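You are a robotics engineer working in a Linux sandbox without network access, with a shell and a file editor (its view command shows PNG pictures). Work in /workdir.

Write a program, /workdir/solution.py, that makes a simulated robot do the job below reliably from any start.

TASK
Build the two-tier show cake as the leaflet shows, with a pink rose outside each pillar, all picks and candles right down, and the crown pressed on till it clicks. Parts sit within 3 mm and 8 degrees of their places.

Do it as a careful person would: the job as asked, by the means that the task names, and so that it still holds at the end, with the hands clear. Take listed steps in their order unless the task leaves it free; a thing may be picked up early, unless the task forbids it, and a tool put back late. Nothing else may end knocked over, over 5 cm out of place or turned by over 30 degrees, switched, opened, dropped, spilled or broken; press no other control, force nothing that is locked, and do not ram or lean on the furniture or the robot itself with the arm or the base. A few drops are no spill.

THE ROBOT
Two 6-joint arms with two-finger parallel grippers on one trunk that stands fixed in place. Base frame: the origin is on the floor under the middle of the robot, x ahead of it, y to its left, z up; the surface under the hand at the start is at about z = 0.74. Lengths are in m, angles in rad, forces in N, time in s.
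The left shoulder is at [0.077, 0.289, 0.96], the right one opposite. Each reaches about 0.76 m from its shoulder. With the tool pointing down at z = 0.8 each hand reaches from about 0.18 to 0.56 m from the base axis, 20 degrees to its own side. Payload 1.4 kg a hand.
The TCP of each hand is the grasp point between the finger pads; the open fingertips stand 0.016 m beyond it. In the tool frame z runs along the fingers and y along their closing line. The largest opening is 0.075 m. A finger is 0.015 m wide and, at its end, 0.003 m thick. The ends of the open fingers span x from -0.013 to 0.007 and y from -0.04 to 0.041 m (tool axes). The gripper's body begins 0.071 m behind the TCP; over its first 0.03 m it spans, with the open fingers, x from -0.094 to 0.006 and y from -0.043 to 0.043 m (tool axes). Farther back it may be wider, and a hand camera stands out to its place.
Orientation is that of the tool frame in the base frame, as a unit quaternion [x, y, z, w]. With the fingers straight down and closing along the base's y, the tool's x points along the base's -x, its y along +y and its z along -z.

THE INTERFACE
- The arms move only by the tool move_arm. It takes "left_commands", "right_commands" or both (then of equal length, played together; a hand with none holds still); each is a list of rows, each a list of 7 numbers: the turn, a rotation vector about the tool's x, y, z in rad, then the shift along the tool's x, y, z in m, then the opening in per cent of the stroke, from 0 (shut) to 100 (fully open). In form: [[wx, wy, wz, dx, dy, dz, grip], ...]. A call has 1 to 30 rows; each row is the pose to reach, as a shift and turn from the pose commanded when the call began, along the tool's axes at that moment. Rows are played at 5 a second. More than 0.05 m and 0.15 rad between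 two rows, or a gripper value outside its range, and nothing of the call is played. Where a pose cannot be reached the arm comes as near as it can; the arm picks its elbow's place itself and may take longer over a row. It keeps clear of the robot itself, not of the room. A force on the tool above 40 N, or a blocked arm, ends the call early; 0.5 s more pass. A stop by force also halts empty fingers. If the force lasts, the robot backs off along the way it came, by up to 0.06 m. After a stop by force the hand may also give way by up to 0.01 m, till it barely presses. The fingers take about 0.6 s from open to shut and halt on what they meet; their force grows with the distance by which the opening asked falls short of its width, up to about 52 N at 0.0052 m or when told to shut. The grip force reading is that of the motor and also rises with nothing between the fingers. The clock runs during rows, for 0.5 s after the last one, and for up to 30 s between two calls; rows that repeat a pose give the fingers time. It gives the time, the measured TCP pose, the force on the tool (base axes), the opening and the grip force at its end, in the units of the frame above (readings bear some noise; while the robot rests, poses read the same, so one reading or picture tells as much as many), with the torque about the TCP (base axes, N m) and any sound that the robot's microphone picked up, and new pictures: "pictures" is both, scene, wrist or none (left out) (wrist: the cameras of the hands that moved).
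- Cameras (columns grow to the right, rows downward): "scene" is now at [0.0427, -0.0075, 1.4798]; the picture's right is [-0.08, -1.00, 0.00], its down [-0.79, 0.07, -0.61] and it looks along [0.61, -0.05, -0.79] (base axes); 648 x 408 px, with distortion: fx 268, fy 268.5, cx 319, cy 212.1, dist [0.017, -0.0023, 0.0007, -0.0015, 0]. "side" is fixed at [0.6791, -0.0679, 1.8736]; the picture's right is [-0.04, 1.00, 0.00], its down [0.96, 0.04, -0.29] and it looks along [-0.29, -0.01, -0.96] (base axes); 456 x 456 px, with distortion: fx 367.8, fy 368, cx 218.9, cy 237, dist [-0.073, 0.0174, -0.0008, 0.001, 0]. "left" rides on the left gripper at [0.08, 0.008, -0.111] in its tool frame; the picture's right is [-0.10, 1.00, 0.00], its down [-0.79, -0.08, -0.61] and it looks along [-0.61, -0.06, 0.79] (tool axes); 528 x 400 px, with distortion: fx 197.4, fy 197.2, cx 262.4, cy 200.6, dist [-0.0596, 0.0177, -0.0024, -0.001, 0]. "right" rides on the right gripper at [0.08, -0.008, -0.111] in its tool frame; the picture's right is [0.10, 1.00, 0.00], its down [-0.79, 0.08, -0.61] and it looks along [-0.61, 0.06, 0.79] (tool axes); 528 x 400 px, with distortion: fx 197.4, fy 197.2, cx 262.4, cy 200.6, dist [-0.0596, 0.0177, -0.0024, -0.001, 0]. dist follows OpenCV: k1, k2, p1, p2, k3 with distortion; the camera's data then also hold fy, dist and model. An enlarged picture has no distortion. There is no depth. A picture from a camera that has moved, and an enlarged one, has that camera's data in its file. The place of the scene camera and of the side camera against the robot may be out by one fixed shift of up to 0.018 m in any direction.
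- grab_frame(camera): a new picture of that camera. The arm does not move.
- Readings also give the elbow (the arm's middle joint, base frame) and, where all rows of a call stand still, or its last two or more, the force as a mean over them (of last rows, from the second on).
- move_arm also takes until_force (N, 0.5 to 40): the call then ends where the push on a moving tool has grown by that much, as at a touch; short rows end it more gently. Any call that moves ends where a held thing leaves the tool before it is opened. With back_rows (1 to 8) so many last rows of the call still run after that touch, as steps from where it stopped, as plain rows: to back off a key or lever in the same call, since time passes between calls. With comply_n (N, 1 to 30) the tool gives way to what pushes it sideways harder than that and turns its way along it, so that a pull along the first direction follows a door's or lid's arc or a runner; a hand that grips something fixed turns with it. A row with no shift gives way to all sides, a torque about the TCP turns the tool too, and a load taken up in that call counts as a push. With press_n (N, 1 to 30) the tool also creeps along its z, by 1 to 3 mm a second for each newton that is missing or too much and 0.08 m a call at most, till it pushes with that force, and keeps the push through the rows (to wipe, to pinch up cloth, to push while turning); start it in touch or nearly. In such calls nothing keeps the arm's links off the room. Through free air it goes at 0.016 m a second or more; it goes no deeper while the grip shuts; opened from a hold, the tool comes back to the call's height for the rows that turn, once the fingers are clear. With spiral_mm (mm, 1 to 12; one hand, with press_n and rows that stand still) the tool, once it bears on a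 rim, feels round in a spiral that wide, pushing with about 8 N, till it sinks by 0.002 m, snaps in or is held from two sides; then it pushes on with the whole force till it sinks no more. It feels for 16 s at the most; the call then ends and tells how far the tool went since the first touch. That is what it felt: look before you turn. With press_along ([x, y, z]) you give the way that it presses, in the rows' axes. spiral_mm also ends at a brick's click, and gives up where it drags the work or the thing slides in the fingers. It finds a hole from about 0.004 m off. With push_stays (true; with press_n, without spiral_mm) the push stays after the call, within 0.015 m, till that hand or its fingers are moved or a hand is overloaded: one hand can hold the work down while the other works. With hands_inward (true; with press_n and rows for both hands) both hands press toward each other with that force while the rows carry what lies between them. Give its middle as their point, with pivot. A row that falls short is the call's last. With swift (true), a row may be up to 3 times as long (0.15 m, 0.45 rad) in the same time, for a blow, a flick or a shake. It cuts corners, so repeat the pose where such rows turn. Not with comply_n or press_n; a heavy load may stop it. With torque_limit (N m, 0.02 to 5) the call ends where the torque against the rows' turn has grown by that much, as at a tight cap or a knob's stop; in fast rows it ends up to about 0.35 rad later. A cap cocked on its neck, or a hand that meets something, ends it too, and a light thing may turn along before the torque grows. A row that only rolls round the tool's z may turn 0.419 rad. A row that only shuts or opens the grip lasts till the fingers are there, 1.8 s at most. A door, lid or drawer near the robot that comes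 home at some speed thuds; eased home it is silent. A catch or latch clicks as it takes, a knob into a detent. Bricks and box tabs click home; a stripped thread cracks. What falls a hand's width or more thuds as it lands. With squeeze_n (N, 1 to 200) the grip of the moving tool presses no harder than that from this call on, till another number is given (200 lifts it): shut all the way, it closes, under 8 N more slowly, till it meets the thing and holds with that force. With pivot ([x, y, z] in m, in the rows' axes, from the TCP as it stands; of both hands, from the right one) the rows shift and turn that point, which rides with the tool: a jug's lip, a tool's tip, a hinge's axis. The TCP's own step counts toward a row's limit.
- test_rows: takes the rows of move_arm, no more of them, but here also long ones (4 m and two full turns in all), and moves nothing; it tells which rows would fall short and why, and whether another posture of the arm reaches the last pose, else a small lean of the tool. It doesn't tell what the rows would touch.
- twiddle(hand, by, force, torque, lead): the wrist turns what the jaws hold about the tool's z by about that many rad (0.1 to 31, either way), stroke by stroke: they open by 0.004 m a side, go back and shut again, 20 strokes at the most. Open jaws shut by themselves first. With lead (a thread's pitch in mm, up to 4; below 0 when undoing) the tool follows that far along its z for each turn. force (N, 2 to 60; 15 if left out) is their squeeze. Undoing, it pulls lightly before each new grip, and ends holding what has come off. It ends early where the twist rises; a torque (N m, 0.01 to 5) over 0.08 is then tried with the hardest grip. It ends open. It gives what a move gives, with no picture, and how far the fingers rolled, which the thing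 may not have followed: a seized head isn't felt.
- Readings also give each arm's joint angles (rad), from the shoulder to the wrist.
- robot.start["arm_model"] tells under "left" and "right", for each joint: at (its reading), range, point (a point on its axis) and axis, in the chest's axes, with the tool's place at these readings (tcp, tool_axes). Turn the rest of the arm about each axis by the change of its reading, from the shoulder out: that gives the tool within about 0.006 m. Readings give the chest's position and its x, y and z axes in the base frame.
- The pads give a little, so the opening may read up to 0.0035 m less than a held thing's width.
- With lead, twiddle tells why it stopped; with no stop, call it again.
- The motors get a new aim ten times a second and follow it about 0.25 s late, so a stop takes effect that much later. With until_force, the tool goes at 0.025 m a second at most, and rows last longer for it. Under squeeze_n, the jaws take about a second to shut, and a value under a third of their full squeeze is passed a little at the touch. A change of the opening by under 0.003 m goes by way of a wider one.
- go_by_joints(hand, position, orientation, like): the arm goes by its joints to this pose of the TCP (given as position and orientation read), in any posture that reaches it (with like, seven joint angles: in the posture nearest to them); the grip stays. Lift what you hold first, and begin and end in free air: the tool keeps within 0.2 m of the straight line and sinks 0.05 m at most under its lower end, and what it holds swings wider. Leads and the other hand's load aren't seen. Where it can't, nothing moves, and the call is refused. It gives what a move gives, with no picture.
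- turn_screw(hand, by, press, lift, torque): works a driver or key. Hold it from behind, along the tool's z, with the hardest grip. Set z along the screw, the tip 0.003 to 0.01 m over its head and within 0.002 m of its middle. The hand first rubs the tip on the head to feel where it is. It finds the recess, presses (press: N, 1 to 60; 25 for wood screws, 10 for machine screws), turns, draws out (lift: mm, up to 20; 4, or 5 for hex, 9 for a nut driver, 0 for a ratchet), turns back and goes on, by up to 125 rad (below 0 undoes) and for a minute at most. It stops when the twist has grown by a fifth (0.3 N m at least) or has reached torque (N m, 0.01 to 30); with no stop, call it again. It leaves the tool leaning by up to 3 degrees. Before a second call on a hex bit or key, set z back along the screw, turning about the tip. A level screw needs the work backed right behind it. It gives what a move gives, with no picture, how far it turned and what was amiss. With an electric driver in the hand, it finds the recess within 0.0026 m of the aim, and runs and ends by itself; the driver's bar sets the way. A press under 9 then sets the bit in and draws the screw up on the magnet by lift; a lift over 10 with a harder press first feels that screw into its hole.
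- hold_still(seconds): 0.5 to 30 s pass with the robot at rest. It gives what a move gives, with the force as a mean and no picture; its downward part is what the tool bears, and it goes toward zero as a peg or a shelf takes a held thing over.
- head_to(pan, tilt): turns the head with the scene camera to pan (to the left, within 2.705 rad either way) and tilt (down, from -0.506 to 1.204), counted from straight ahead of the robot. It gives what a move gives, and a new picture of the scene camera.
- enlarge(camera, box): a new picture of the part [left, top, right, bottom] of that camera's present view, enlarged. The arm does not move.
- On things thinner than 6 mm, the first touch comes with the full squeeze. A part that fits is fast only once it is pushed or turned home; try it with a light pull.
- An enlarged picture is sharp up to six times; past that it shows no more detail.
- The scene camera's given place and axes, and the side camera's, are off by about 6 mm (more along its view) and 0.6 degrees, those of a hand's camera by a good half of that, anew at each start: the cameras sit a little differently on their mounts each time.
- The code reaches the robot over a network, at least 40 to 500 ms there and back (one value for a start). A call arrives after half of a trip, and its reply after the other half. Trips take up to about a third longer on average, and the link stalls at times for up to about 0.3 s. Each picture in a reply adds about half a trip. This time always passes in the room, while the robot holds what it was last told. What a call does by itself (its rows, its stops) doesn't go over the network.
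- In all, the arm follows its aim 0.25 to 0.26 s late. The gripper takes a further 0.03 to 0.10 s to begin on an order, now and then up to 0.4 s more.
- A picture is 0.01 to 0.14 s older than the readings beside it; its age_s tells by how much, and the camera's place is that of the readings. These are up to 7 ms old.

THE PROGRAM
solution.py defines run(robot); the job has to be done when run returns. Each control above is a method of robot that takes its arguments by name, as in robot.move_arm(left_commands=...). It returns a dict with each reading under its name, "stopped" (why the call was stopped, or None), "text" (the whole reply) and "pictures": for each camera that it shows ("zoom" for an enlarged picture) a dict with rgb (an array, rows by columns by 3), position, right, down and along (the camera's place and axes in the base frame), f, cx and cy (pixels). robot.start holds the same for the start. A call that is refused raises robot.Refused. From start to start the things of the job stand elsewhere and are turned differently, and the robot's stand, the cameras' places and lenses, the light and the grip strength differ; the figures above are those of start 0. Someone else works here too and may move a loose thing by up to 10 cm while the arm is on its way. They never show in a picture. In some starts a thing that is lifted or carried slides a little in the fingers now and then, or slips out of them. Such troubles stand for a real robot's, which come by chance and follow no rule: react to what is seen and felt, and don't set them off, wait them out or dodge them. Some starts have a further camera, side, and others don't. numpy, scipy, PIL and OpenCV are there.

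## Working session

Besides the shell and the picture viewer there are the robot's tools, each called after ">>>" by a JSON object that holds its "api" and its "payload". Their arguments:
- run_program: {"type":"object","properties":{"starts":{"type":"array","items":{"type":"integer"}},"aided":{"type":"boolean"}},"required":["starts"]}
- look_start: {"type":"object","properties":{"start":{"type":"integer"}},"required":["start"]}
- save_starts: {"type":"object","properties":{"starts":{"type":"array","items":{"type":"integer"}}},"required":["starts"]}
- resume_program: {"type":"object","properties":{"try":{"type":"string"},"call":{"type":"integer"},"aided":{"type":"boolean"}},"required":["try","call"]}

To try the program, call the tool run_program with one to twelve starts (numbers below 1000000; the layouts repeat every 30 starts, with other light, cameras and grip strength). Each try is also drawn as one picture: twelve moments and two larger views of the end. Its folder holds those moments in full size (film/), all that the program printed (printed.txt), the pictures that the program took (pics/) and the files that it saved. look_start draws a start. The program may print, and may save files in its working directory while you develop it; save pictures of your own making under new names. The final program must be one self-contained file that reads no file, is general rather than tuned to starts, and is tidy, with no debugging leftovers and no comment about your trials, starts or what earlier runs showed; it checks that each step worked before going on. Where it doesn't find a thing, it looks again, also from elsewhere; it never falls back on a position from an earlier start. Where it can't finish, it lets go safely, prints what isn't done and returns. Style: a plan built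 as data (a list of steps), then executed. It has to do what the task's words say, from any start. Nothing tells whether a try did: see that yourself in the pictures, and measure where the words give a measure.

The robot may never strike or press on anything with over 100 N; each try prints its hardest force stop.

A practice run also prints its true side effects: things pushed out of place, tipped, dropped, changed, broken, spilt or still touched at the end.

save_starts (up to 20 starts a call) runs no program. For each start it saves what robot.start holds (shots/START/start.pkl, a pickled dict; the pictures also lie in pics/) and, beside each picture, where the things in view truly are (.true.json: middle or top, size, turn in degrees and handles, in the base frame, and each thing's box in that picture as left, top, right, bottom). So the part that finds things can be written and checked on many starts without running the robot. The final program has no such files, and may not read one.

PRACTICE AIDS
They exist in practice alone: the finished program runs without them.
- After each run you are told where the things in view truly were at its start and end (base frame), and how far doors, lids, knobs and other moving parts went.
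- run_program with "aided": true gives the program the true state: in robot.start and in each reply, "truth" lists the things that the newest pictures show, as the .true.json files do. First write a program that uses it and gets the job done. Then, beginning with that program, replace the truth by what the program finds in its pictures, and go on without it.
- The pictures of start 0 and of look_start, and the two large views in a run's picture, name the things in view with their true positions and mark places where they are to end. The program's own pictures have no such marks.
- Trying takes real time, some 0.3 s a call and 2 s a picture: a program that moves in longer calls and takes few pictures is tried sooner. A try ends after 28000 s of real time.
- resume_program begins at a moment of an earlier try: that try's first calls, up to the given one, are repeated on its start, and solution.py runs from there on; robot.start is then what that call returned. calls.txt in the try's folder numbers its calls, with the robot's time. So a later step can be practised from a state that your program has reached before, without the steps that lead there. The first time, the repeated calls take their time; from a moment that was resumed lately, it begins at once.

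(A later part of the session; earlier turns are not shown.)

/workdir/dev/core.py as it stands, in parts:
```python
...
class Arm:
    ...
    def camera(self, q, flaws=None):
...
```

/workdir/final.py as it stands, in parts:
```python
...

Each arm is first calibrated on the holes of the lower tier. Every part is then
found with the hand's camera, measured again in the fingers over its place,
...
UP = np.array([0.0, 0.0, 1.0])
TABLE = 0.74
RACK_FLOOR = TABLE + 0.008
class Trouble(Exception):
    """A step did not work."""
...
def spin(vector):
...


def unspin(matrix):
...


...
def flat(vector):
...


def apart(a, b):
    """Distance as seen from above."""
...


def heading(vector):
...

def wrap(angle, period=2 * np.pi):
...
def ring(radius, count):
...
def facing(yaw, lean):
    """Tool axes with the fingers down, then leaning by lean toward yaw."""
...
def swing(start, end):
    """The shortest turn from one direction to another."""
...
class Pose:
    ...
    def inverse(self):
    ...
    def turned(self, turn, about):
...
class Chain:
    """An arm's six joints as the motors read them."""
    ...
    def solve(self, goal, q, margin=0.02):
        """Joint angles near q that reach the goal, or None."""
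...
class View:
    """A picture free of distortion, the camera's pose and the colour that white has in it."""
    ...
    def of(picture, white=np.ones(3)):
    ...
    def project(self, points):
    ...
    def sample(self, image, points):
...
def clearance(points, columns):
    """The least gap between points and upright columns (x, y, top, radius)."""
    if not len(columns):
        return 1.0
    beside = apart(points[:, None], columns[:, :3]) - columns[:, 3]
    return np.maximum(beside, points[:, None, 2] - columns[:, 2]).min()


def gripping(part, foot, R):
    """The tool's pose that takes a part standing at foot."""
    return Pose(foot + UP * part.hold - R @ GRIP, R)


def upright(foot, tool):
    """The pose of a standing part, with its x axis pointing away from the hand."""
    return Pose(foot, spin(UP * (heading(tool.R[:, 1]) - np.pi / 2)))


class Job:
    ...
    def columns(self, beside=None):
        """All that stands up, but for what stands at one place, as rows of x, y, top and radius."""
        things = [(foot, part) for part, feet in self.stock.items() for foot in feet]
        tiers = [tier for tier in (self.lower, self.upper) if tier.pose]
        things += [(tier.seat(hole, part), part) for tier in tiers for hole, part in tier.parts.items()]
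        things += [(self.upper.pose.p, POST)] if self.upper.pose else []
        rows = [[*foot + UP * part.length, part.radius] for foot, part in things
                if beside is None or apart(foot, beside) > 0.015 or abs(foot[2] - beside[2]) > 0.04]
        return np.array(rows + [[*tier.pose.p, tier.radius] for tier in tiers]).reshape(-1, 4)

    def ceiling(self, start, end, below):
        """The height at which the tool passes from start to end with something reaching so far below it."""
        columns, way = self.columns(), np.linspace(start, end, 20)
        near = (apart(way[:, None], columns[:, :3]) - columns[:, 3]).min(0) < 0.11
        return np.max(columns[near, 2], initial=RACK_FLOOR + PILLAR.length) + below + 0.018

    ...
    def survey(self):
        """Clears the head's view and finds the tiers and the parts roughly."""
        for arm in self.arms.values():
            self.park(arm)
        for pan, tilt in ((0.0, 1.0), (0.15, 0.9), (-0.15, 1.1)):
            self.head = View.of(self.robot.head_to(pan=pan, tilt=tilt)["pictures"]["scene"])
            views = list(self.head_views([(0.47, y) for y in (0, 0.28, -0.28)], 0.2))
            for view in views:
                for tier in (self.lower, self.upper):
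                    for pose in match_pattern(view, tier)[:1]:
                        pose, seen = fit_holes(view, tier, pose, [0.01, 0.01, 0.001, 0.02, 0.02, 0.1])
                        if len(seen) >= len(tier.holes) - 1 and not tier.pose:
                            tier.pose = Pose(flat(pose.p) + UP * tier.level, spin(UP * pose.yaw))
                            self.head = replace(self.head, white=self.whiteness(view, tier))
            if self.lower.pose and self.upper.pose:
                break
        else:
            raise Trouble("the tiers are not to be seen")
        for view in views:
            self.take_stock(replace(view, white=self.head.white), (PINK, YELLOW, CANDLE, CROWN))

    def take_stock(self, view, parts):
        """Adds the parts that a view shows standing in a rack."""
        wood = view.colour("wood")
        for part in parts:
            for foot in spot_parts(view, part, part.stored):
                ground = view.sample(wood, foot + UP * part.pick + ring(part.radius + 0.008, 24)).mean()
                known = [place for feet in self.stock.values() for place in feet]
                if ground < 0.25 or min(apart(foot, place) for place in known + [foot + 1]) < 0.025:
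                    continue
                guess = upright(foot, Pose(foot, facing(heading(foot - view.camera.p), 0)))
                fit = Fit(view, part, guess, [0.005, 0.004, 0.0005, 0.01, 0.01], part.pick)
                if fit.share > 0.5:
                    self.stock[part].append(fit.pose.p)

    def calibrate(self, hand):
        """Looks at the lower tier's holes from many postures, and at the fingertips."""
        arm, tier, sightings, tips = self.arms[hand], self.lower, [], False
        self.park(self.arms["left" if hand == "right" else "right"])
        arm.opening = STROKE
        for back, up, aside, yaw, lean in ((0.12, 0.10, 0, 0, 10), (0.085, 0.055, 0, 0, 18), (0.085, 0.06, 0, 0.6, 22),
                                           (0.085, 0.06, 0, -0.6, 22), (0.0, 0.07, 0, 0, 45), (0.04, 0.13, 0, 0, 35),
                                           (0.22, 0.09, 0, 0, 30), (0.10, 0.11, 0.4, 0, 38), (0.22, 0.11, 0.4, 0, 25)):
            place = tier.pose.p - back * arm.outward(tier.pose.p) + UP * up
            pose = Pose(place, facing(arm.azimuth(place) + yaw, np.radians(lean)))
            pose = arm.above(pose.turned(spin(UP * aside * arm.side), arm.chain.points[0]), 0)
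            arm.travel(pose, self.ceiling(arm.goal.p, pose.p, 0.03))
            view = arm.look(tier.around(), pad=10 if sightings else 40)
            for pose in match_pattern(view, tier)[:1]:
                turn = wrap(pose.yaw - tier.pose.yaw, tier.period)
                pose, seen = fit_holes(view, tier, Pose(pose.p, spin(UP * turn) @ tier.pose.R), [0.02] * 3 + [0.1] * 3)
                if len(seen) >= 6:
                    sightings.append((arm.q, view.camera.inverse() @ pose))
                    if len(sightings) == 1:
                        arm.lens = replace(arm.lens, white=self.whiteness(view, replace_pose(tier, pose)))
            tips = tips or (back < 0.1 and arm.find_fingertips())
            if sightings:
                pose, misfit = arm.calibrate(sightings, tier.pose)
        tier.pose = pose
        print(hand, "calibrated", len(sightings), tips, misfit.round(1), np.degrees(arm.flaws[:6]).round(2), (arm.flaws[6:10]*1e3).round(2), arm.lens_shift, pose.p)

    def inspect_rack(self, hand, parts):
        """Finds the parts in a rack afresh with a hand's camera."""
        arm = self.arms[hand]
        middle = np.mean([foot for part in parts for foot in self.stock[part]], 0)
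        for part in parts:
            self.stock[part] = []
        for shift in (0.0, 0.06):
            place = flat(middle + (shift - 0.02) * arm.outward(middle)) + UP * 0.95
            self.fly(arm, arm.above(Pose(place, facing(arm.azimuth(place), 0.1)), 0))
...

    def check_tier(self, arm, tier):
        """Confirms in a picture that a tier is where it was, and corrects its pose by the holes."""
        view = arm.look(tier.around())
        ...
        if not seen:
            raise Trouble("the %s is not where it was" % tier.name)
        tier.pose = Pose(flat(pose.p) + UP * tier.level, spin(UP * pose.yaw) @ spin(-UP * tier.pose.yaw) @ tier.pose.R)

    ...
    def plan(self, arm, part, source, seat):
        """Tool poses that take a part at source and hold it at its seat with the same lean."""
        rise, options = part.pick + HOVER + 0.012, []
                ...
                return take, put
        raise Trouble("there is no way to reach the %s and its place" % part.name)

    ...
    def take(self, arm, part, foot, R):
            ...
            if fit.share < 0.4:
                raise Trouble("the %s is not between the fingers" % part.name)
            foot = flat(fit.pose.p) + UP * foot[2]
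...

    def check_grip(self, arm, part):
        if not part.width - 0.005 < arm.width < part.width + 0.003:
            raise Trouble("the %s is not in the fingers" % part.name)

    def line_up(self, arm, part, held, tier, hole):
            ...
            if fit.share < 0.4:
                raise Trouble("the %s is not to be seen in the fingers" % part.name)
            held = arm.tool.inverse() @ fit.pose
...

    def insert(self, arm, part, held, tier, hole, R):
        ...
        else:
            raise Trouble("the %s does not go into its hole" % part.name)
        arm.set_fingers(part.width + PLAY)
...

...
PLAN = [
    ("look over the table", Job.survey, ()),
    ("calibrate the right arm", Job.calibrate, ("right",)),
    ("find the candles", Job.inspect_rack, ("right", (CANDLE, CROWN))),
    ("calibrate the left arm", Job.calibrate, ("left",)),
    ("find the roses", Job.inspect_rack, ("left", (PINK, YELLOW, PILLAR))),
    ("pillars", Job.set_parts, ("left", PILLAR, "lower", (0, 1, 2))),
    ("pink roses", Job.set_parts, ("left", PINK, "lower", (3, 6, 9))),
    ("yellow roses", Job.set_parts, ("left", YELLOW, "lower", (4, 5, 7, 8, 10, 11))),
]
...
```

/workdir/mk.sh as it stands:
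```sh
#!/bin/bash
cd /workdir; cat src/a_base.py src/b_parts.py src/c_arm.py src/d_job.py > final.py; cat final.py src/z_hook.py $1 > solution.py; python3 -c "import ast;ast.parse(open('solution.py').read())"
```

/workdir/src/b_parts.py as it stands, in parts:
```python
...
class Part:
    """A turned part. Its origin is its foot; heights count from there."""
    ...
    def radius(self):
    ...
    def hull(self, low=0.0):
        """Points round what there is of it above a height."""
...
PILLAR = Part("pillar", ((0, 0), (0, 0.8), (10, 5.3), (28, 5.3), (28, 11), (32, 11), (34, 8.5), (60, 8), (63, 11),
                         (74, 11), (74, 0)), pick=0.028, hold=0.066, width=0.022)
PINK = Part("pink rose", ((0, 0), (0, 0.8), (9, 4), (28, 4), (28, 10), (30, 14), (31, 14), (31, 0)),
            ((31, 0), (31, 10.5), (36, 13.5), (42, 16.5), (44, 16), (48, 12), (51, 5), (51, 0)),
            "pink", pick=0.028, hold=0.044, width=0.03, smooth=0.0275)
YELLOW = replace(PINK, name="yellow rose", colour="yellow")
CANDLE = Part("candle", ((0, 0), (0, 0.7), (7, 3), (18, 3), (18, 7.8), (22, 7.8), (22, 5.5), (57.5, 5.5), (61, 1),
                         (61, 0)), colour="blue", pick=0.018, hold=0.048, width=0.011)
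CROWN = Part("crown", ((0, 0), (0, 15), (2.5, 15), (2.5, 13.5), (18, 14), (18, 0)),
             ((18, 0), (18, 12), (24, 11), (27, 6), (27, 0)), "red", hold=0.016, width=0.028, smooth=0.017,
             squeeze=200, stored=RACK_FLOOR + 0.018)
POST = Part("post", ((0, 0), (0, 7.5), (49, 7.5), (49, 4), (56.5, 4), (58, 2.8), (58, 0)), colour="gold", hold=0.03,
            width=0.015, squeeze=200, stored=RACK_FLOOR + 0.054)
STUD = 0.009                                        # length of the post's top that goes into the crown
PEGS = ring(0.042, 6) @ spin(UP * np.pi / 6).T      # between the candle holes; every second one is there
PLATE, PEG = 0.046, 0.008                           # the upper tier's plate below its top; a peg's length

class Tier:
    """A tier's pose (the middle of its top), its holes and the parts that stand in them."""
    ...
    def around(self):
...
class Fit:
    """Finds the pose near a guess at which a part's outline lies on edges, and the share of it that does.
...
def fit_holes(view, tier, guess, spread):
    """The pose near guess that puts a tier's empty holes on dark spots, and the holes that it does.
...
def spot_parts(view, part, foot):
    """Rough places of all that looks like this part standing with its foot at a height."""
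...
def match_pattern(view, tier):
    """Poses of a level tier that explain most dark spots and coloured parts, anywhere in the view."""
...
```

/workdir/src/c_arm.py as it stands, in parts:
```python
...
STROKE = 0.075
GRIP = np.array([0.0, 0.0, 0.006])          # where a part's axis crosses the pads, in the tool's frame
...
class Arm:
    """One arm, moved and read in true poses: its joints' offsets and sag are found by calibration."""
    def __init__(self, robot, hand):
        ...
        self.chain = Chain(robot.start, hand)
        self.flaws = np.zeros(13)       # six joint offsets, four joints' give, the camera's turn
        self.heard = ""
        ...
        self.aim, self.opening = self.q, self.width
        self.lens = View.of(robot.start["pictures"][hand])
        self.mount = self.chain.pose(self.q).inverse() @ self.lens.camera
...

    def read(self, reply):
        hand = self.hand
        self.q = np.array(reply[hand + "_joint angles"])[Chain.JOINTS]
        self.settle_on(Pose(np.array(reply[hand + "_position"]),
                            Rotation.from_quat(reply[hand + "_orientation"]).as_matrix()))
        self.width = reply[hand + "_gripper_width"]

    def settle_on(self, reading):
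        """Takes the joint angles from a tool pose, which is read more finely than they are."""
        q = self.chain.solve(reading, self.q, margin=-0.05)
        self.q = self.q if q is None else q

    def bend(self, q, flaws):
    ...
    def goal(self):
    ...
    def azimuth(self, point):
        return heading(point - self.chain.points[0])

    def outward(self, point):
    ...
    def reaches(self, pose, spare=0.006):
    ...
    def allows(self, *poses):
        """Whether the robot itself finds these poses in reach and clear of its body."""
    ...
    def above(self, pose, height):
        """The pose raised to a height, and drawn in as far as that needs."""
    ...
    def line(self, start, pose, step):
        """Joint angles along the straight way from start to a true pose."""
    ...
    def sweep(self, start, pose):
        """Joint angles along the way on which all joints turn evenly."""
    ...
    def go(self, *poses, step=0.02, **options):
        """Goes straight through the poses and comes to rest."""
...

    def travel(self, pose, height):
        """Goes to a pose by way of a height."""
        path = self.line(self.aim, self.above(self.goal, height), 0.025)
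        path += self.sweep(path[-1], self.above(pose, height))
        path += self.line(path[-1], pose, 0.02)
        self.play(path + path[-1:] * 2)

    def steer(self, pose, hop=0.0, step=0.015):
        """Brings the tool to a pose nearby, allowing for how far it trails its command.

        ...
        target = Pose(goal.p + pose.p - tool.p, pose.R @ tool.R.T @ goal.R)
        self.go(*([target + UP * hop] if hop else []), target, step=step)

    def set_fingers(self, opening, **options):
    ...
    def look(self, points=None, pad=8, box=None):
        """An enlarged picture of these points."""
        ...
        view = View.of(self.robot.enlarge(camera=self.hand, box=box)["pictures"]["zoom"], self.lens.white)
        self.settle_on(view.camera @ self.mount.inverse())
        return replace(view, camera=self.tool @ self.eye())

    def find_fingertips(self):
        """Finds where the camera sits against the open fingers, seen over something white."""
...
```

View /workdir/tmp/a.png

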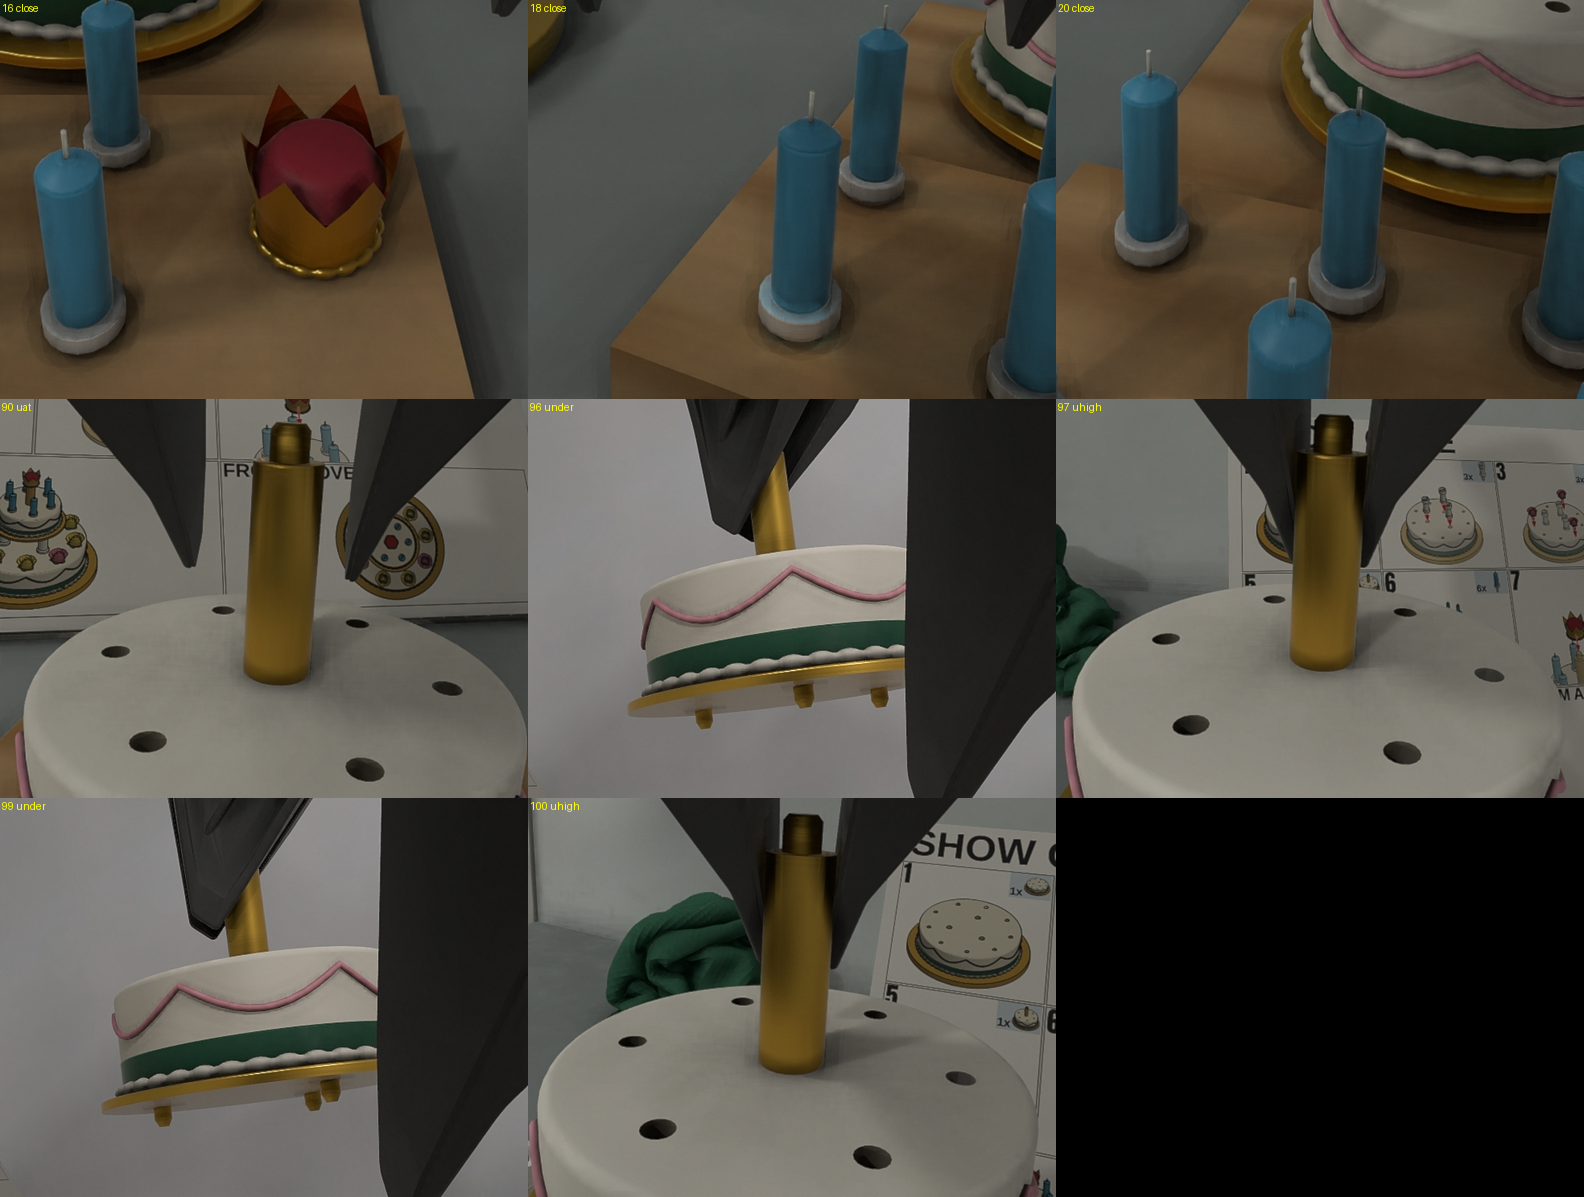

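```bash
cd /workdir; python3 - <<'EOF'
s=open('src/c_arm.py').read()
s=s.replace('''        hand = self.hand
        self.q = np.array(reply[hand + "_joint angles"])[Chain.JOINTS]
        self.settle_on(Pose(np.array(reply[hand + "_position"]),
                            Rotation.from_quat(reply[hand + "_orientation"]).as_matrix()))
        self.width = reply[hand + "_gripper_width"]

    def settle_on(self, reading):
        """Takes the joint angles from a tool pose, which is read more finely than they are."""
        q = self.chain.solve(reading, self.q, margin=-0.05)
        self.q = self.q if q is None else q
''','''        """The joint angles are refined by the tool's pose, which is read more finely."""
        angles, position, orientation, self.width = (
            reply[self.hand + key] for key in ("_joint angles", "_position", "_orientation", "_gripper_width"))
        coarse = np.array(angles)[Chain.JOINTS]
        fine = self.chain.solve(Pose(np.array(position), Rotation.from_quat(orientation).as_matrix()), coarse, -0.05)
        self.q = coarse if fine is None else fine
''')
s=s.replace('''        self.settle_on(view.camera @ self.mount.inverse())
''','')
s=s.replace('''    def steer(self, pose, hop=0.0, step=0.015):''','''    def steer(self, pose, hop=False, step=0.008):''')
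s=s.replace('''        self.go(*([target + UP * hop] if hop else []), target, step=step)''','''        self.go(*[self.above(target, target.p[2] + 0.018)] * (2 if hop else 0), target, step=step)''')
s=s.replace('''    def travel(self, pose, height):
        """Goes to a pose by way of a height."""
        path = self.line(self.aim, self.above(self.goal, height), 0.025)
        path += self.sweep(path[-1], self.above(pose, height))
        path += self.line(path[-1], pose, 0.02)
''','''    def travel(self, pose, height):
        """Goes to a pose by way of a height."""
        path = self.line(self.aim, self.above(self.goal, height), 0.025)
        path += self.sweep(path[-1], self.above(pose, height))
        path += self.line(path[-1], pose, 0.012)
''')
open('src/c_arm.py','w').write(s)

s=open('src/b_parts.py').read()
s=s.replace('''CROWN = Part("crown", ((0, 0), (0, 15), (2.5, 15), (2.5, 13.5), (18, 14), (18, 0)),
             ((18, 0), (18, 12), (24, 11), (27, 6), (27, 0)), "red", hold=0.016, width=0.028, smooth=0.017,
             squeeze=200, stored=RACK_FLOOR + 0.018)''','''CROWN = Part("crown", ((0, 0), (0, 15), (2.5, 15), (2.5, 13.5), (18, 14), (18, 0)),
             ((18, 0), (18, 12), (24, 11), (27, 6), (27, 0)), "red", hold=0.017, width=0.028, smooth=0.017,
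             squeeze=200, stored=RACK_FLOOR + 0.018)''')
s=s.replace('''STUD = 0.009 ''','''PLATE = Part("plate", ((0, 0), (0, 66), (3, 66), (3, 57), (40, 57), (46, 54), (46, 0)))
STUD = 0.009 ''')
s=s.replace('''PLATE, PEG = 0.046, 0.008                           # the upper tier's plate below its top; a peg's length''','''PEG = 0.008                                         # length of a peg under the plate''')
open('src/b_parts.py','w').write(s)
EOF
cat > src/d_job.py <<'EOF'


# ---------------------------------------------------------------- the job

RISE = 0.045        # a part is measured from this far above the place where it is taken
HOVER = 0.010       # gap under a pick's tip while it is lined up with its hole
PLAY = 0.016        # how much wider than a part the fingers open


def clearance(points, columns):
    """The least gap between points and upright columns (x, y, top, radius)."""
    if not len(columns):
        return 1.0
    beside = apart(points[:, None], columns[:, :3]) - columns[:, 3]
    return np.maximum(beside, points[:, None, 2] - columns[:, 2]).min()


def gripping(part, foot, R):
    """The tool's pose that takes a part standing at foot."""
    return Pose(foot + UP * part.hold - R @ GRIP, R)


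def bearing(tool):
    """The direction, seen from above, in which a hand faces."""
    return heading(tool.R[:, 1]) - np.pi / 2


def upright(foot, tool):
    """The pose of a standing part, with its x axis pointing away from the hand."""
    return Pose(foot, spin(UP * bearing(tool)))


def level(place, z, yaw):
    return Pose(flat(place) + UP * z, spin(UP * yaw))


class Job:
    def __init__(self, robot):
        self.robot = robot
        self.arms = {hand: Arm(robot, hand) for hand in ("left", "right")}
        self.lower = Tier("lower tier", np.vstack([ring(0.042, 3), ring(0.085, 9)]), [0.0059] * 3 + [0.0044] * 9,
                          2 * np.pi / 3, 0.105, TABLE + 0.066)
        self.upper = Tier("upper tier", ring(0.04, 6), [0.0034] * 6, np.pi / 3, 0.058, POST.stored)
        self.stock = {part: [] for part in (PILLAR, PINK, YELLOW, CANDLE, CROWN)}
        self.head = None

    # ---- what stands where

    def columns(self, beside=None):
        """All that stands up, but for what stands at one place, as rows of x, y, top and radius."""
        things = [(foot, part) for part, feet in self.stock.items() for foot in feet]
        tiers = [tier for tier in (self.lower, self.upper) if tier.pose]
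        things += [(tier.seat(hole, part), part) for tier in tiers for hole, part in tier.parts.items()]
        things += [(self.upper.pose.p, POST)] if self.upper.pose else []
        rows = [[*foot + UP * part.length, part.radius] for foot, part in things
                if beside is None or apart(foot, beside) > 0.015]
        return np.array(rows + [[*tier.pose.p, tier.radius] for tier in tiers]).reshape(-1, 4)

    def ceiling(self, start, end, below):
        """The height at which the tool passes from start to end with something reaching so far below it."""
        columns, way = self.columns(), np.linspace(start, end, 20)
        near = (apart(way[:, None], columns[:, :3]) - columns[:, 3]).min(0) < 0.11
        return np.max(columns[near, 2], initial=RACK_FLOOR + PILLAR.length) + below + 0.018

    def fly(self, arm, pose, below=0.02):
        arm.travel(pose, self.ceiling(arm.goal.p, pose.p, below))

    def park(self, arm):
        arm.travel(Pose(np.array([0.2, 0.43 * arm.side, 1.0]), facing(0, 0)), 1.0)

    # ---- looking

    def head_views(self, places, radius):
        for place in places:
            box = self.head.box(np.array([*place[:2], TABLE + 0.05]) + ring(radius, 8), 0)
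            yield View.of(self.robot.enlarge(camera="scene", box=box)["pictures"]["zoom"], self.head.white)

    def whiteness(self, view, pose, radius):
        colour = np.median(view.sample(view.rgb, pose @ ring(radius * 0.55, 40)), 0) + 1.0
        return colour / colour.mean()

    def survey(self):
        """Clears the head's view and finds the tiers and the parts roughly."""
        for arm in self.arms.values():
            self.park(arm)
        for pan, tilt in ((0.0, 1.0), (0.15, 0.9), (-0.15, 1.1)):
            self.head = View.of(self.robot.head_to(pan=pan, tilt=tilt)["pictures"]["scene"])
            views = list(self.head_views([(0.47, y) for y in (0, 0.28, -0.28)], 0.2))
            for view in views:
                for tier in (self.lower, self.upper):
                    for pose in match_pattern(view, tier)[:1]:
                        pose, seen = fit_holes(view, tier, pose, [0.01, 0.01, 0.001, 0.02, 0.02, 0.1])
                        if len(seen) >= len(tier.holes) - 1 and not tier.pose:
                            tier.pose = level(pose.p, tier.level, pose.yaw)
                            self.head = replace(self.head, white=self.whiteness(view, pose, tier.radius))
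            if self.lower.pose and self.upper.pose:
                break
        else:
            raise Trouble("the tiers are not to be seen")
        for view in views:
            self.take_stock(replace(view, white=self.head.white), (PINK, YELLOW, CANDLE, CROWN))

    def take_stock(self, view, parts):
        """Adds the parts that a view shows standing in a rack."""
        wood = view.colour("wood")
        for part in parts:
            for foot in spot_parts(view, part, part.stored):
                ground = view.sample(wood, foot + UP * part.pick + ring(part.radius + 0.008, 24)).mean()
                known = [place for feet in self.stock.values() for place in feet]
                if ground < 0.25 or min(apart(foot, place) for place in known + [foot + 1]) < 0.025:
                    continue
                guess = upright(foot, Pose(foot, facing(heading(foot - view.camera.p), 0)))
                fit = Fit(view, part, guess, [0.005, 0.004, 0.0005, 0.01, 0.01], part.pick)
                if fit.share > (0.3 if part is CROWN else 0.5):
                    self.stock[part].append(fit.pose.p)

    def calibrate_arm(self, arm):
        """Looks at the fingertips, and at the lower tier's holes from many postures. Returns where the arm has it."""
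        tier, sightings, tips = self.lower, [], False
        arm.opening = STROKE
        for back, up, aside, yaw, lean in ((0.12, 0.10, 0, 0, 10), (0.085, 0.055, 0, 0, 18), (0.085, 0.06, 0, 0.6, 22),
                                           (0.085, 0.06, 0, -0.6, 22), (0.0, 0.07, 0, 0, 45), (0.04, 0.13, 0, 0, 35),
                                           (0.22, 0.09, 0, 0, 30), (0.10, 0.11, 0.4, 0, 38), (0.22, 0.11, 0.4, 0, 25)):
            place = tier.pose.p - back * arm.outward(tier.pose.p) + UP * up
            pose = Pose(place, facing(arm.azimuth(place) + yaw, np.radians(lean)))
            pose = arm.above(pose.turned(spin(UP * aside * arm.side), arm.chain.points[0]), 0)
            arm.travel(pose, self.ceiling(arm.goal.p, pose.p, 0.03))
            view = arm.look(tier.around(), pad=10 if sightings else 40)
            for pose in match_pattern(view, tier)[:1]:
                turn = wrap(pose.yaw - tier.pose.yaw, tier.period)
                pose, seen = fit_holes(view, tier, Pose(pose.p, spin(UP * turn) @ tier.pose.R), [0.02] * 3 + [0.1] * 3)
                if len(seen) >= 6:
                    sightings.append((arm.q, view.camera.inverse() @ pose))
                    if len(sightings) == 1:
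                        arm.lens = replace(arm.lens, white=self.whiteness(view, pose, tier.radius))
            tips = tips or (back < 0.1 and arm.find_fingertips())
            if sightings:
                pose, misfit = arm.calibrate(sightings, tier.pose)
        print(arm.hand, "calibrated", len(sightings), tips, misfit.round(1), np.degrees(arm.flaws[:6]).round(2), (arm.flaws[6:10]*1e3).round(2), arm.lens_shift, pose.p, pose.yaw)
        self.park(arm)
        return pose

    def calibrate(self):
        """Calibrates both arms. Each learns only how far off the tier is; the two distances tell where it is."""
        poses = {arm: self.calibrate_arm(arm) for arm in self.arms.values()}
        place = least_squares(lambda p: [apart(p, arm.base) - apart(pose.p, arm.base) for arm, pose in poses.items()],
                              self.lower.pose.p).x
        yaws = []
        for arm, pose in poses.items():
            turn = wrap(arm.azimuth(place) - arm.azimuth(pose.p))
            arm.flaws[0] += turn * arm.chain.axes[0, 2]
            yaws.append(wrap(pose.yaw + turn - self.lower.pose.yaw))
        shift = flat(place - self.lower.pose.p)
        print("joined", place, shift, yaws)
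        self.lower.pose = level(place, self.lower.level, self.lower.pose.yaw + np.mean(yaws))
        self.upper.pose += shift
        self.stock = {part: [foot + shift for foot in feet] for part, feet in self.stock.items()}

    def inspect_rack(self, hand, parts):
        """Finds the parts in a rack afresh with a hand's camera."""
        arm = self.arms[hand]
        middle = np.mean([foot for part in parts for foot in self.stock[part]], 0)
        for part in parts:
            self.stock[part] = []
        for shift in (0.0, 0.06):
            place = flat(middle + (shift - 0.02) * arm.outward(middle)) + UP * 0.95
            self.fly(arm, arm.above(Pose(place, facing(arm.azimuth(place), 0.1)), 0))
            self.take_stock(arm.look(middle + UP * 0.04 + ring(0.13, 8) + shift * arm.outward(middle)), parts)
        print({p.name: np.round(self.stock[p], 3)[:, :2].tolist() if self.stock[p] else [] for p in parts})

    def check_tier(self, arm, tier):
        """Confirms in a picture that a tier is where it was, and corrects its pose by the holes."""
        view = arm.look(tier.around())
        pose, seen = fit_holes(view, tier, tier.pose, [0.003, 0.003, 0.0003, 0.002, 0.002, 0.015])
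        print("   tier", seen, len(tier.empty), ((pose.p - tier.pose.p) * 1e3).round(1))
        if not seen:
            raise Trouble("the %s is not where it was" % tier.name)
        tier.pose = level(pose.p, tier.level, pose.yaw)

    # ---- planning

    def stances(self, arm, part, foot, lean, rise):
        """Costs and tool poses for working on a part at foot, the best first."""
        columns, shape, options = self.columns(beside=foot), arm.shape(part.width + PLAY), []
        target = foot + UP * part.pick
        for yaw in np.radians(np.arange(-60, 61, 10)):
            tool = gripping(part, foot, facing(arm.azimuth(foot) + yaw, lean))
            gap = clearance(tool @ shape, columns)
            sight = min(clearance(np.linspace(target, tool @ arm.eye().p + UP * lift, 30)[4:], columns[columns[:, 3] < 0.03])
                        for lift in (0, rise))
            if gap > 0.001:
                cost = (yaw / 0.7) ** 2 + (max(0, 0.009 - gap) / 0.003) ** 2 + min(max(0, 0.012 - sight) / 0.003, 5)
                options.append((cost, tool))
        for cost, tool in sorted(options, key=lambda option: option[0]):
            if arm.reaches(tool) and arm.reaches(tool + UP * rise):
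                yield cost, tool

    def plan(self, arm, part, source, seat):
        """Tool poses that take a part at source and hold it at its seat with the same lean."""
        rise, options = part.pick + HOVER + 0.012, []
        for lean in np.radians(np.arange(24, 53, 4)):
            ends = next(self.stances(arm, part, seat, lean, rise), None)
            starts = list(islice(self.stances(arm, part, source, lean, RISE), 8)) if ends else []
            options += [(cost + ends[0] + ((lean - 0.5) / 0.2) ** 2, tool, ends[1]) for cost, tool in starts]
        for cost, take, put in sorted(options, key=lambda option: option[0]):
            if arm.allows(take + UP * RISE, take):
                print("   plan", round(cost, 1), np.degrees([np.pi - take.tilt, wrap(heading(take.axis) - arm.azimuth(source)), wrap(heading(put.axis) - arm.azimuth(seat))]).round())
                return take, put
        raise Trouble("there is no way to reach the %s and its place" % part.name)

    # ---- handling

    def measure(self, arm, part, guess, spread, low, also=()):
        view = arm.look(np.vstack([guess @ part.hull(low), *also]), pad=12)
        return Fit(view, part, guess, spread, low)

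    def take(self, arm, part, foot, R, lift):
        """Takes a part that stands near foot and lifts it. Returns its pose in the tool's frame."""
        arm.opening = part.width + PLAY
        self.fly(arm, gripping(part, foot, R) + UP * RISE)
        fit = self.measure(arm, part, upright(foot, arm.tool), [0.005, 0.005, 0.0007, 0.005, 0.005], part.pick)
        print("   above", round(fit.share, 2), fit.pose.p, ((fit.pose.p - foot) * 1e3).round(1))
        if fit.share < 0.3:
            raise Trouble("the %s is not where it was" % part.name)
        for attempt in range(6):
            foot = fit.pose.p
            arm.steer(gripping(part, foot, R) + UP * (0 if attempt else 0.02), hop=attempt > 1)
            fit = self.measure(arm, part, upright(foot, arm.tool), [0.001, 0.002, 0.001, 0.005, 0.005], part.pick)
            error = (gripping(part, fit.pose.p, R).p - arm.tool.p) @ fit.pose.R
            print("   at", round(fit.share, 2), ((fit.pose.p - foot) @ fit.pose.R * 1e3).round(1), "z", round((fit.pose.p[2] - part.stored) * 1e3, 1), "err", (error * 1e3).round(1))
            if fit.share < 0.3:
                raise Trouble("the %s is not between the fingers" % part.name)
            if (np.abs(error) < np.array([0.002, 0.0008, 0.002]) + 0.0001 * attempt).all():
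                break
        held = arm.tool.inverse() @ upright(fit.pose.p, arm.tool)
        arm.set_fingers(0, squeeze_n=part.squeeze)
        print("   width", arm.width)
        self.check_grip(arm, part)
        arm.go(arm.goal + UP * lift, step=0.008)
        self.check_grip(arm, part)
        return Pose(held.p * [1, 0, 1], held.R)

    def check_grip(self, arm, part):
        if not part.width - 0.005 < arm.width < part.width + 0.003:
            raise Trouble("the %s is not in the fingers" % part.name)

    def in_hand(self, arm, part, held, low=0.0, also=()):
        """Measures a held part. It is taken to sit as it did, unless the picture shows that it has slid."""
        guess = arm.tool @ held
        fit = self.measure(arm, part, guess, [0.001, 0.0005, 0.0007, 0.012, 0.015], low, also)
        wide = Fit(fit.view, part, guess, [0.004, 0.0007, 0.004, 0.04, 0.12], low)
        d = guess.inverse() @ fit.pose
        print("   held", round(fit.share, 2), round(wide.share, 2), "moved", (d.p * 1e3).round(1), np.degrees(unspin(d.R)[:2]).round(1), end=" ")
        if wide.share > fit.share + 0.1:
            d = guess.inverse() @ wide.pose
            print("SLID", (d.p * 1e3).round(1), np.degrees(unspin(d.R)[:2]).round(1), end=" ")
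            fit, held = wide, arm.tool.inverse() @ wide.pose
        if fit.share < 0.3:
            raise Trouble("the %s is not to be seen in the fingers" % part.name)
        return fit, held

    def line_up(self, arm, part, held, find_mouth):
        """Brings the held part upright, with its foot just over a mouth. Returns the last measure and the mouth."""
        mouth = find_mouth(None)
        for attempt in range(6):
            fit, held = self.in_hand(arm, part, held, also=[mouth + ring(0.012, 8)])
            mouth = find_mouth(fit.view)
            error = mouth + UP * HOVER - fit.pose.p
            print("tilt", np.degrees(fit.pose.tilt).round(1), "err", (error @ fit.pose.R * 1e3).round(1))
            if apart(error, 0) < 0.0013 + 0.0002 * attempt and fit.pose.tilt < 0.06 + 0.01 * attempt:
                break
            target = arm.tool.turned(swing(fit.pose.axis, UP), fit.pose.p) + error
            if fit.pose.tilt < 0.05 or not arm.reaches(target + UP * 0.01):
                target = arm.tool + error
            arm.steer(target, hop=True)
        return held, arm.tool.inverse() @ fit.pose, mouth

    def bring(self, arm, part, held, mouth, R):
        """Carries a held part to high over a mouth, and returns the tool's pose for hovering there."""
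        hovering = Pose(mouth + UP * HOVER - R @ held.p, R)
        self.fly(arm, arm.above(hovering, hovering.p[2] + 0.025), part.hold)
        self.check_grip(arm, part)
        return hovering

    def insert(self, arm, part, held, tier, hole, R):
        def find_mouth(view):
            pose = fit_holes(view, tier, tier.pose, [0.003, 0.003, 0.0002, 0.001, 0.001, 0.01])[0] if view else tier.pose
            return pose @ tier.holes[hole]

        def depth():
            return tier.level - (arm.tool @ measured).p[2]

        self.bring(arm, part, held, find_mouth(None), R)
        self.check_tier(arm, tier)
        arm.steer(Pose(find_mouth(None) + UP * HOVER - R @ held.p, R))
        for _ in range(4):
            held, measured, mouth = self.line_up(arm, part, held, find_mouth)
            start = arm.goal
            arm.steer(arm.tool + (mouth - UP * 0.011 - (arm.tool @ measured).p), step=0.004)
            print("   depth", round(depth() * 1e3, 1), end="")
            if depth() < 0.006:
                arm.go(arm.goal + -UP * 0.005, step=0.003)
                print(" then", round(depth() * 1e3, 1), end="")
            if depth() > 0.005:
                arm.steer(arm.tool + -UP * (part.pick + 0.004 - depth()), step=0.005)
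                print(" full", round(depth() * 1e3, 1), "off", (((arm.tool @ measured).p - mouth) @ (arm.tool @ held).R * 1e3).round(1)[:2])
                if depth() > part.pick - 0.006:
                    break
            print("   BLOCKED")
            arm.go(arm.above(start, start.p[2] + 0.018), start, step=0.008)
        else:
            raise Trouble("the %s does not go into its hole" % part.name)
        arm.set_fingers(part.width + PLAY)
        tier.parts[hole] = part
        seat = mouth - UP * part.pick
        fit = self.measure(arm, part, upright(seat, arm.tool), [0.0007, 0.0015, 0.003, 0.02, 0.02], part.pick)
        print("   seated", round(fit.share, 2), ((fit.pose.p - seat) @ fit.pose.R * 1e3).round(1))
        arm.go(arm.above(arm.goal, arm.goal.p[2] + 0.04), step=0.012)

    def set_parts(self, hand, part, tier, holes):
        arm, tier = self.arms[hand], getattr(self, tier)
        for hole in sorted(holes, key=lambda hole: -apart(tier.seat(hole, part), arm.base)):
            self.stock[part].sort(key=lambda foot: apart(foot, arm.base))
            foot = self.stock[part][-1]
            print(part.name, hole, foot, "t", self.robot.now, self.robot.n)
            take, put = self.plan(arm, part, foot, tier.seat(hole, part))
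            held = self.take(arm, part, foot, take.R, part.pick + 0.02)
            self.stock[part].pop()
            self.insert(arm, part, held, tier, hole, put.R)

    # ---- the upper tier

    def tier_in_hand(self, arm, held):
        view = arm.look((arm.tool @ held) @ ring(0.05, 12), pad=15)
        pose, seen = fit_holes(view, self.upper, arm.tool @ held, [0.005] * 3 + [0.1] * 3)
        d = (arm.tool @ held).inverse() @ pose
        print("   tier in hand", seen, (d.p * 1e3).round(1), np.degrees(unspin(d.R)).round(1), "z", pose.p[2].round(4), "tilt", np.degrees(pose.tilt).round(1))
        if len(seen) < 4:
            raise Trouble("the upper tier is not to be seen in the fingers")
        return arm.tool.inverse() @ pose

    def find_pegs(self, arm, held):
        """Shows the held tier's underside to the other hand. Returns a pose of it whose x axis lies along a peg."""
        other = self.arms["left"]
        spot = flat(self.lower.pose.p) + [-0.05, -0.15, 0.96]
        eye = spot + [-0.1, 0.42, -PLATE.length - 0.008]
        pose = level(spot, spot[2], 0)
        R = spin(UP * wrap(heading(spot - eye) - (arm.tool @ held).yaw + bearing(arm.tool) - arm.azimuth(spot), np.pi / 3))
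        pose = Pose(spot, R @ spin(UP * (arm.azimuth(spot) - bearing(arm.tool) + (arm.tool @ held).yaw)))
        self.fly(arm, pose @ held.inverse(), POST.hold + PLATE.length + 0.025)
        arm.steer(pose @ held.inverse())
        R = facing(heading(spot - eye) + 0.55, np.radians(42))
        other.opening = 0.004
        self.fly(other, Pose(eye - R @ other.eye().p, R))
        held = self.tier_in_hand(arm, held)
        plate = arm.tool @ held @ Pose(-UP * PLATE.length)
        fit = self.measure(other, PLATE, plate, [0.004, 0.004, 0.004, 0.015, 0.015], -1.0)
        gold = cv2.GaussianBlur(fit.view.colour("gold").astype(np.float32), (0, 0), 0.001 * fit.scale)
        seen = fit.view.sample(gold, fit.pose @ (PEGS - UP * PEG * 0.6))
        print("   pegs", round(fit.share, 2), ((fit.pose.p - plate.p) * 1e3).round(1), seen.round(2))
        self.park(other)
        lead = seen[0::2].sum() - seen[1::2].sum()
        if abs(lead) < 1:
            raise Trouble("the pegs of the upper tier are not to be seen")
        return held, heading(PEGS[0 if lead > 0 else 1])

    def find_pillars(self, arm):
        tier, holes = self.lower, [0, 1, 2]
        seats = np.array([tier.seat(hole, PILLAR) for hole in holes])
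        view = arm.look(np.vstack([seat + PILLAR.hull(PILLAR.pick) for seat in seats]))
        axes = spin(UP * heading(tier.pose.p - view.camera.p))
        fits = [Fit(view, PILLAR, Pose(seat, axes), [0.003, 0.003, 0.002, 0.005, 0.005], PILLAR.pick) for seat in seats]
        print("   pillars", [round(fit.share, 2) for fit in fits], [((fit.pose.p - seat) @ axes * 1e3).round(1) for fit, seat in zip(fits, seats)])
        good = [k for k in holes if fits[k].share > 0.45]
        if len(good) < 2:
            raise Trouble("the pillars are not where they were")
        marks = np.array([[0, 0, PILLAR.pick], [0, 0, PILLAR.length]])

        def placed(x):
            return Pose(tier.pose.p + x[:3], spin(UP * x[3]) @ tier.pose.R)

        def misses(x):
            gaps = [view.project(placed(x) @ (tier.holes[k] - UP * PILLAR.pick + marks)) - view.project(fits[k].pose @ marks)
                    for k in good]
            return np.r_[np.ravel(gaps) / (0.0003 * fits[0].scale), x / [0.005, 0.005, 0.002, 0.05]]

        x = least_squares(misses, np.zeros(4), x_scale=0.001).x
        print("   lower", (x * 1e3).round(1))
        return placed(x)

    def set_tier(self):
        arm, upper, lower = self.arms["right"], self.upper, self.lower
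        self.park(self.arms["left"])
        print("upper tier", "t", self.robot.now, self.robot.n)
        height = PILLAR.length - PILLAR.pick + PLATE.length
        seat = lower.pose.p + UP * height
        for lean in np.radians(np.arange(32, 53, 4)):
            if all(arm.reaches(gripping(POST, seat, facing(arm.azimuth(seat) + yaw, lean - 0.06)) + UP * 0.04)
                   for yaw in (-0.55, 0.55)):
                break
        post = upper.pose.p
        yaw = arm.azimuth(post) + wrap(arm.azimuth(seat) - lower.pose.yaw + upper.pose.yaw - arm.azimuth(post), np.pi / 3)
        print("   lean", np.degrees(lean), "yaw", np.degrees(yaw - arm.azimuth(post)))
        held = self.take(arm, POST, post, facing(yaw, lean), 0.05)
        held = Pose(held.p, held.R @ spin(UP * (upper.pose.yaw - yaw)))
        upper.pose = None
        held, peg = self.find_pegs(arm, self.tier_in_hand(arm, held))
        held = self.tier_in_hand(arm, held)
        pegged = held @ Pose(np.zeros(3), spin(UP * peg))
        seats = [level(seat, seat[2], lower.pose.yaw + k * lower.period) for k in range(3)]
        k = min(range(3), key=lambda k: abs(wrap(bearing(seats[k] @ pegged.inverse()) - arm.azimuth(seat))))
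        onto = Pose(UP * height, spin(UP * (k * lower.period - peg)))
        tool = lower.pose @ onto @ held.inverse()
        print("   put yaw", np.degrees(wrap(bearing(tool) - arm.azimuth(seat))))
        aside = min((flat(tool.R[:, 1]) * way * 0.135 for way in (-1, 1)), key=lambda shift: apart(tool.p + shift, arm.base))
        self.fly(arm, arm.above(tool + aside, tool.p[2] + 0.055), POST.hold + PLATE.length + 0.025)
        pose = self.find_pillars(arm) @ onto
        arm.go(arm.above(pose @ held.inverse(), tool.p[2] + 0.055), step=0.012)
        for attempt in range(4):
            arm.steer(pose @ held.inverse() + UP * (PEG + HOVER), hop=attempt > 0)
            held = self.tier_in_hand(arm, held)
            error = pose.inverse() @ arm.tool @ held
            print("   hover", (error.p * 1e3).round(1), np.degrees(unspin(error.R)).round(1))
            if apart(error.p, 0) < 0.0012 and np.linalg.norm(unspin(error.R)) < 0.02:
                break
        arm.steer(pose @ held.inverse() + -UP * 0.004, step=0.003)
        for _ in range(2):
            held = self.tier_in_hand(arm, held)
            error = pose.inverse() @ arm.tool @ held
            print("   down", (error.p * 1e3).round(1), np.degrees(unspin(error.R)).round(1))
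            arm.go(arm.goal + -UP * 0.006, step=0.003)
        arm.set_fingers(POST.width + PLAY)
        upper.level = lower.level + height
        held = self.tier_in_hand(arm, arm.tool.inverse() @ pose)
        upper.pose = level((arm.tool @ held).p, upper.level, (arm.tool @ held).yaw)
        print("   rests", ((arm.tool @ held).p - pose.p) * 1e3)
        arm.go(arm.above(arm.goal, arm.goal.p[2] + 0.06), step=0.012)

    # ---- the crown

    def set_crown(self):
        arm, tier = self.arms["right"], self.upper
        print("crown", "t", self.robot.now, self.robot.n)
        foot, top = self.stock[CROWN][-1], tier.pose.p + UP * POST.length
        take, put = self.plan(arm, CROWN, foot, top)
        held = self.take(arm, CROWN, foot, take.R, 0.03)
        self.stock[CROWN].pop()

        def find_mouth(view):
            if view:
                fit = Fit(view, POST, upright(tier.pose.p, arm.tool), [0.002, 0.003, 0.0007, 0.005, 0.005], 0.0)
                print("post", round(fit.share, 2), ((fit.pose.p - tier.pose.p) @ fit.pose.R * 1e3).round(1), end=" ")
                return fit.pose @ (UP * POST.length)
            return tier.pose.p + UP * POST.length

        arm.steer(self.bring(arm, CROWN, held, top, put.R))
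        held, measured, mouth = self.line_up(arm, CROWN, held, find_mouth)
        print("STATE", self.robot.n)
        arm.steer(arm.tool + (mouth - UP * 0.009 - (arm.tool @ measured).p), step=0.003)
        for _ in range(8):
            arm.look(np.vstack([tier.pose.p + ring(0.04, 8), mouth + UP * 0.04]))
            print("   crown", (((arm.tool @ measured).p - mouth) @ (arm.tool @ measured).R * 1e3).round(1), "goal", ((arm.goal.p - arm.tool.p) * 1e3).round(1), self.robot.last["right_ft_force"])
            if "click" in arm.heard:
                break
            arm.go(arm.goal + -UP * 0.008, step=0.004)
        arm.go(arm.tool, step=0.008)
        arm.set_fingers(CROWN.width + PLAY)
        arm.look(np.vstack([tier.pose.p + ring(0.04, 8), mouth + UP * 0.04]))
        arm.go(arm.above(arm.goal, arm.goal.p[2] + 0.05), step=0.012)
        self.park(arm)


PLAN = [
    ("look over the table", Job.survey, ()),
    ("calibrate the arms", Job.calibrate, ()),
    ("find the roses", Job.inspect_rack, ("left", (PINK, YELLOW, PILLAR))),
    ("pillars", Job.set_parts, ("left", PILLAR, "lower", (0, 1, 2))),
    ("pink roses", Job.set_parts, ("left", PINK, "lower", (3, 6, 9))),
    ("yellow roses", Job.set_parts, ("left", YELLOW, "lower", (4, 5, 7, 8, 10, 11))),
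    ("find the candles", Job.inspect_rack, ("right", (CANDLE, CROWN))),
    ("upper tier", Job.set_tier, ()),
    ("candles", Job.set_parts, ("right", CANDLE, "upper", range(6))),
    ("crown", Job.set_crown, ()),
]


def run(robot):
    job = Job(robot)
    for done, (name, step, arguments) in enumerate(PLAN):
        step(job, *arguments)
EOF
python3 - <<'EOF'
s=open('/workdir/src/c_arm.py').read()
s=s.replace("self.chain.points[0]","self.base").replace("        self.flaws = np.zeros(13) ","        self.base = self.chain.points[0]\n        self.flaws = np.zeros(13) ")
open('/workdir/src/c_arm.py','w').write(s)
s=open('/workdir/src/d_job.py').read()
s=s.replace("arm.chain.points[0]","arm.base")
open('/workdir/src/d_job.py','w').write(s)
EOF
```

```text
(no output)
```

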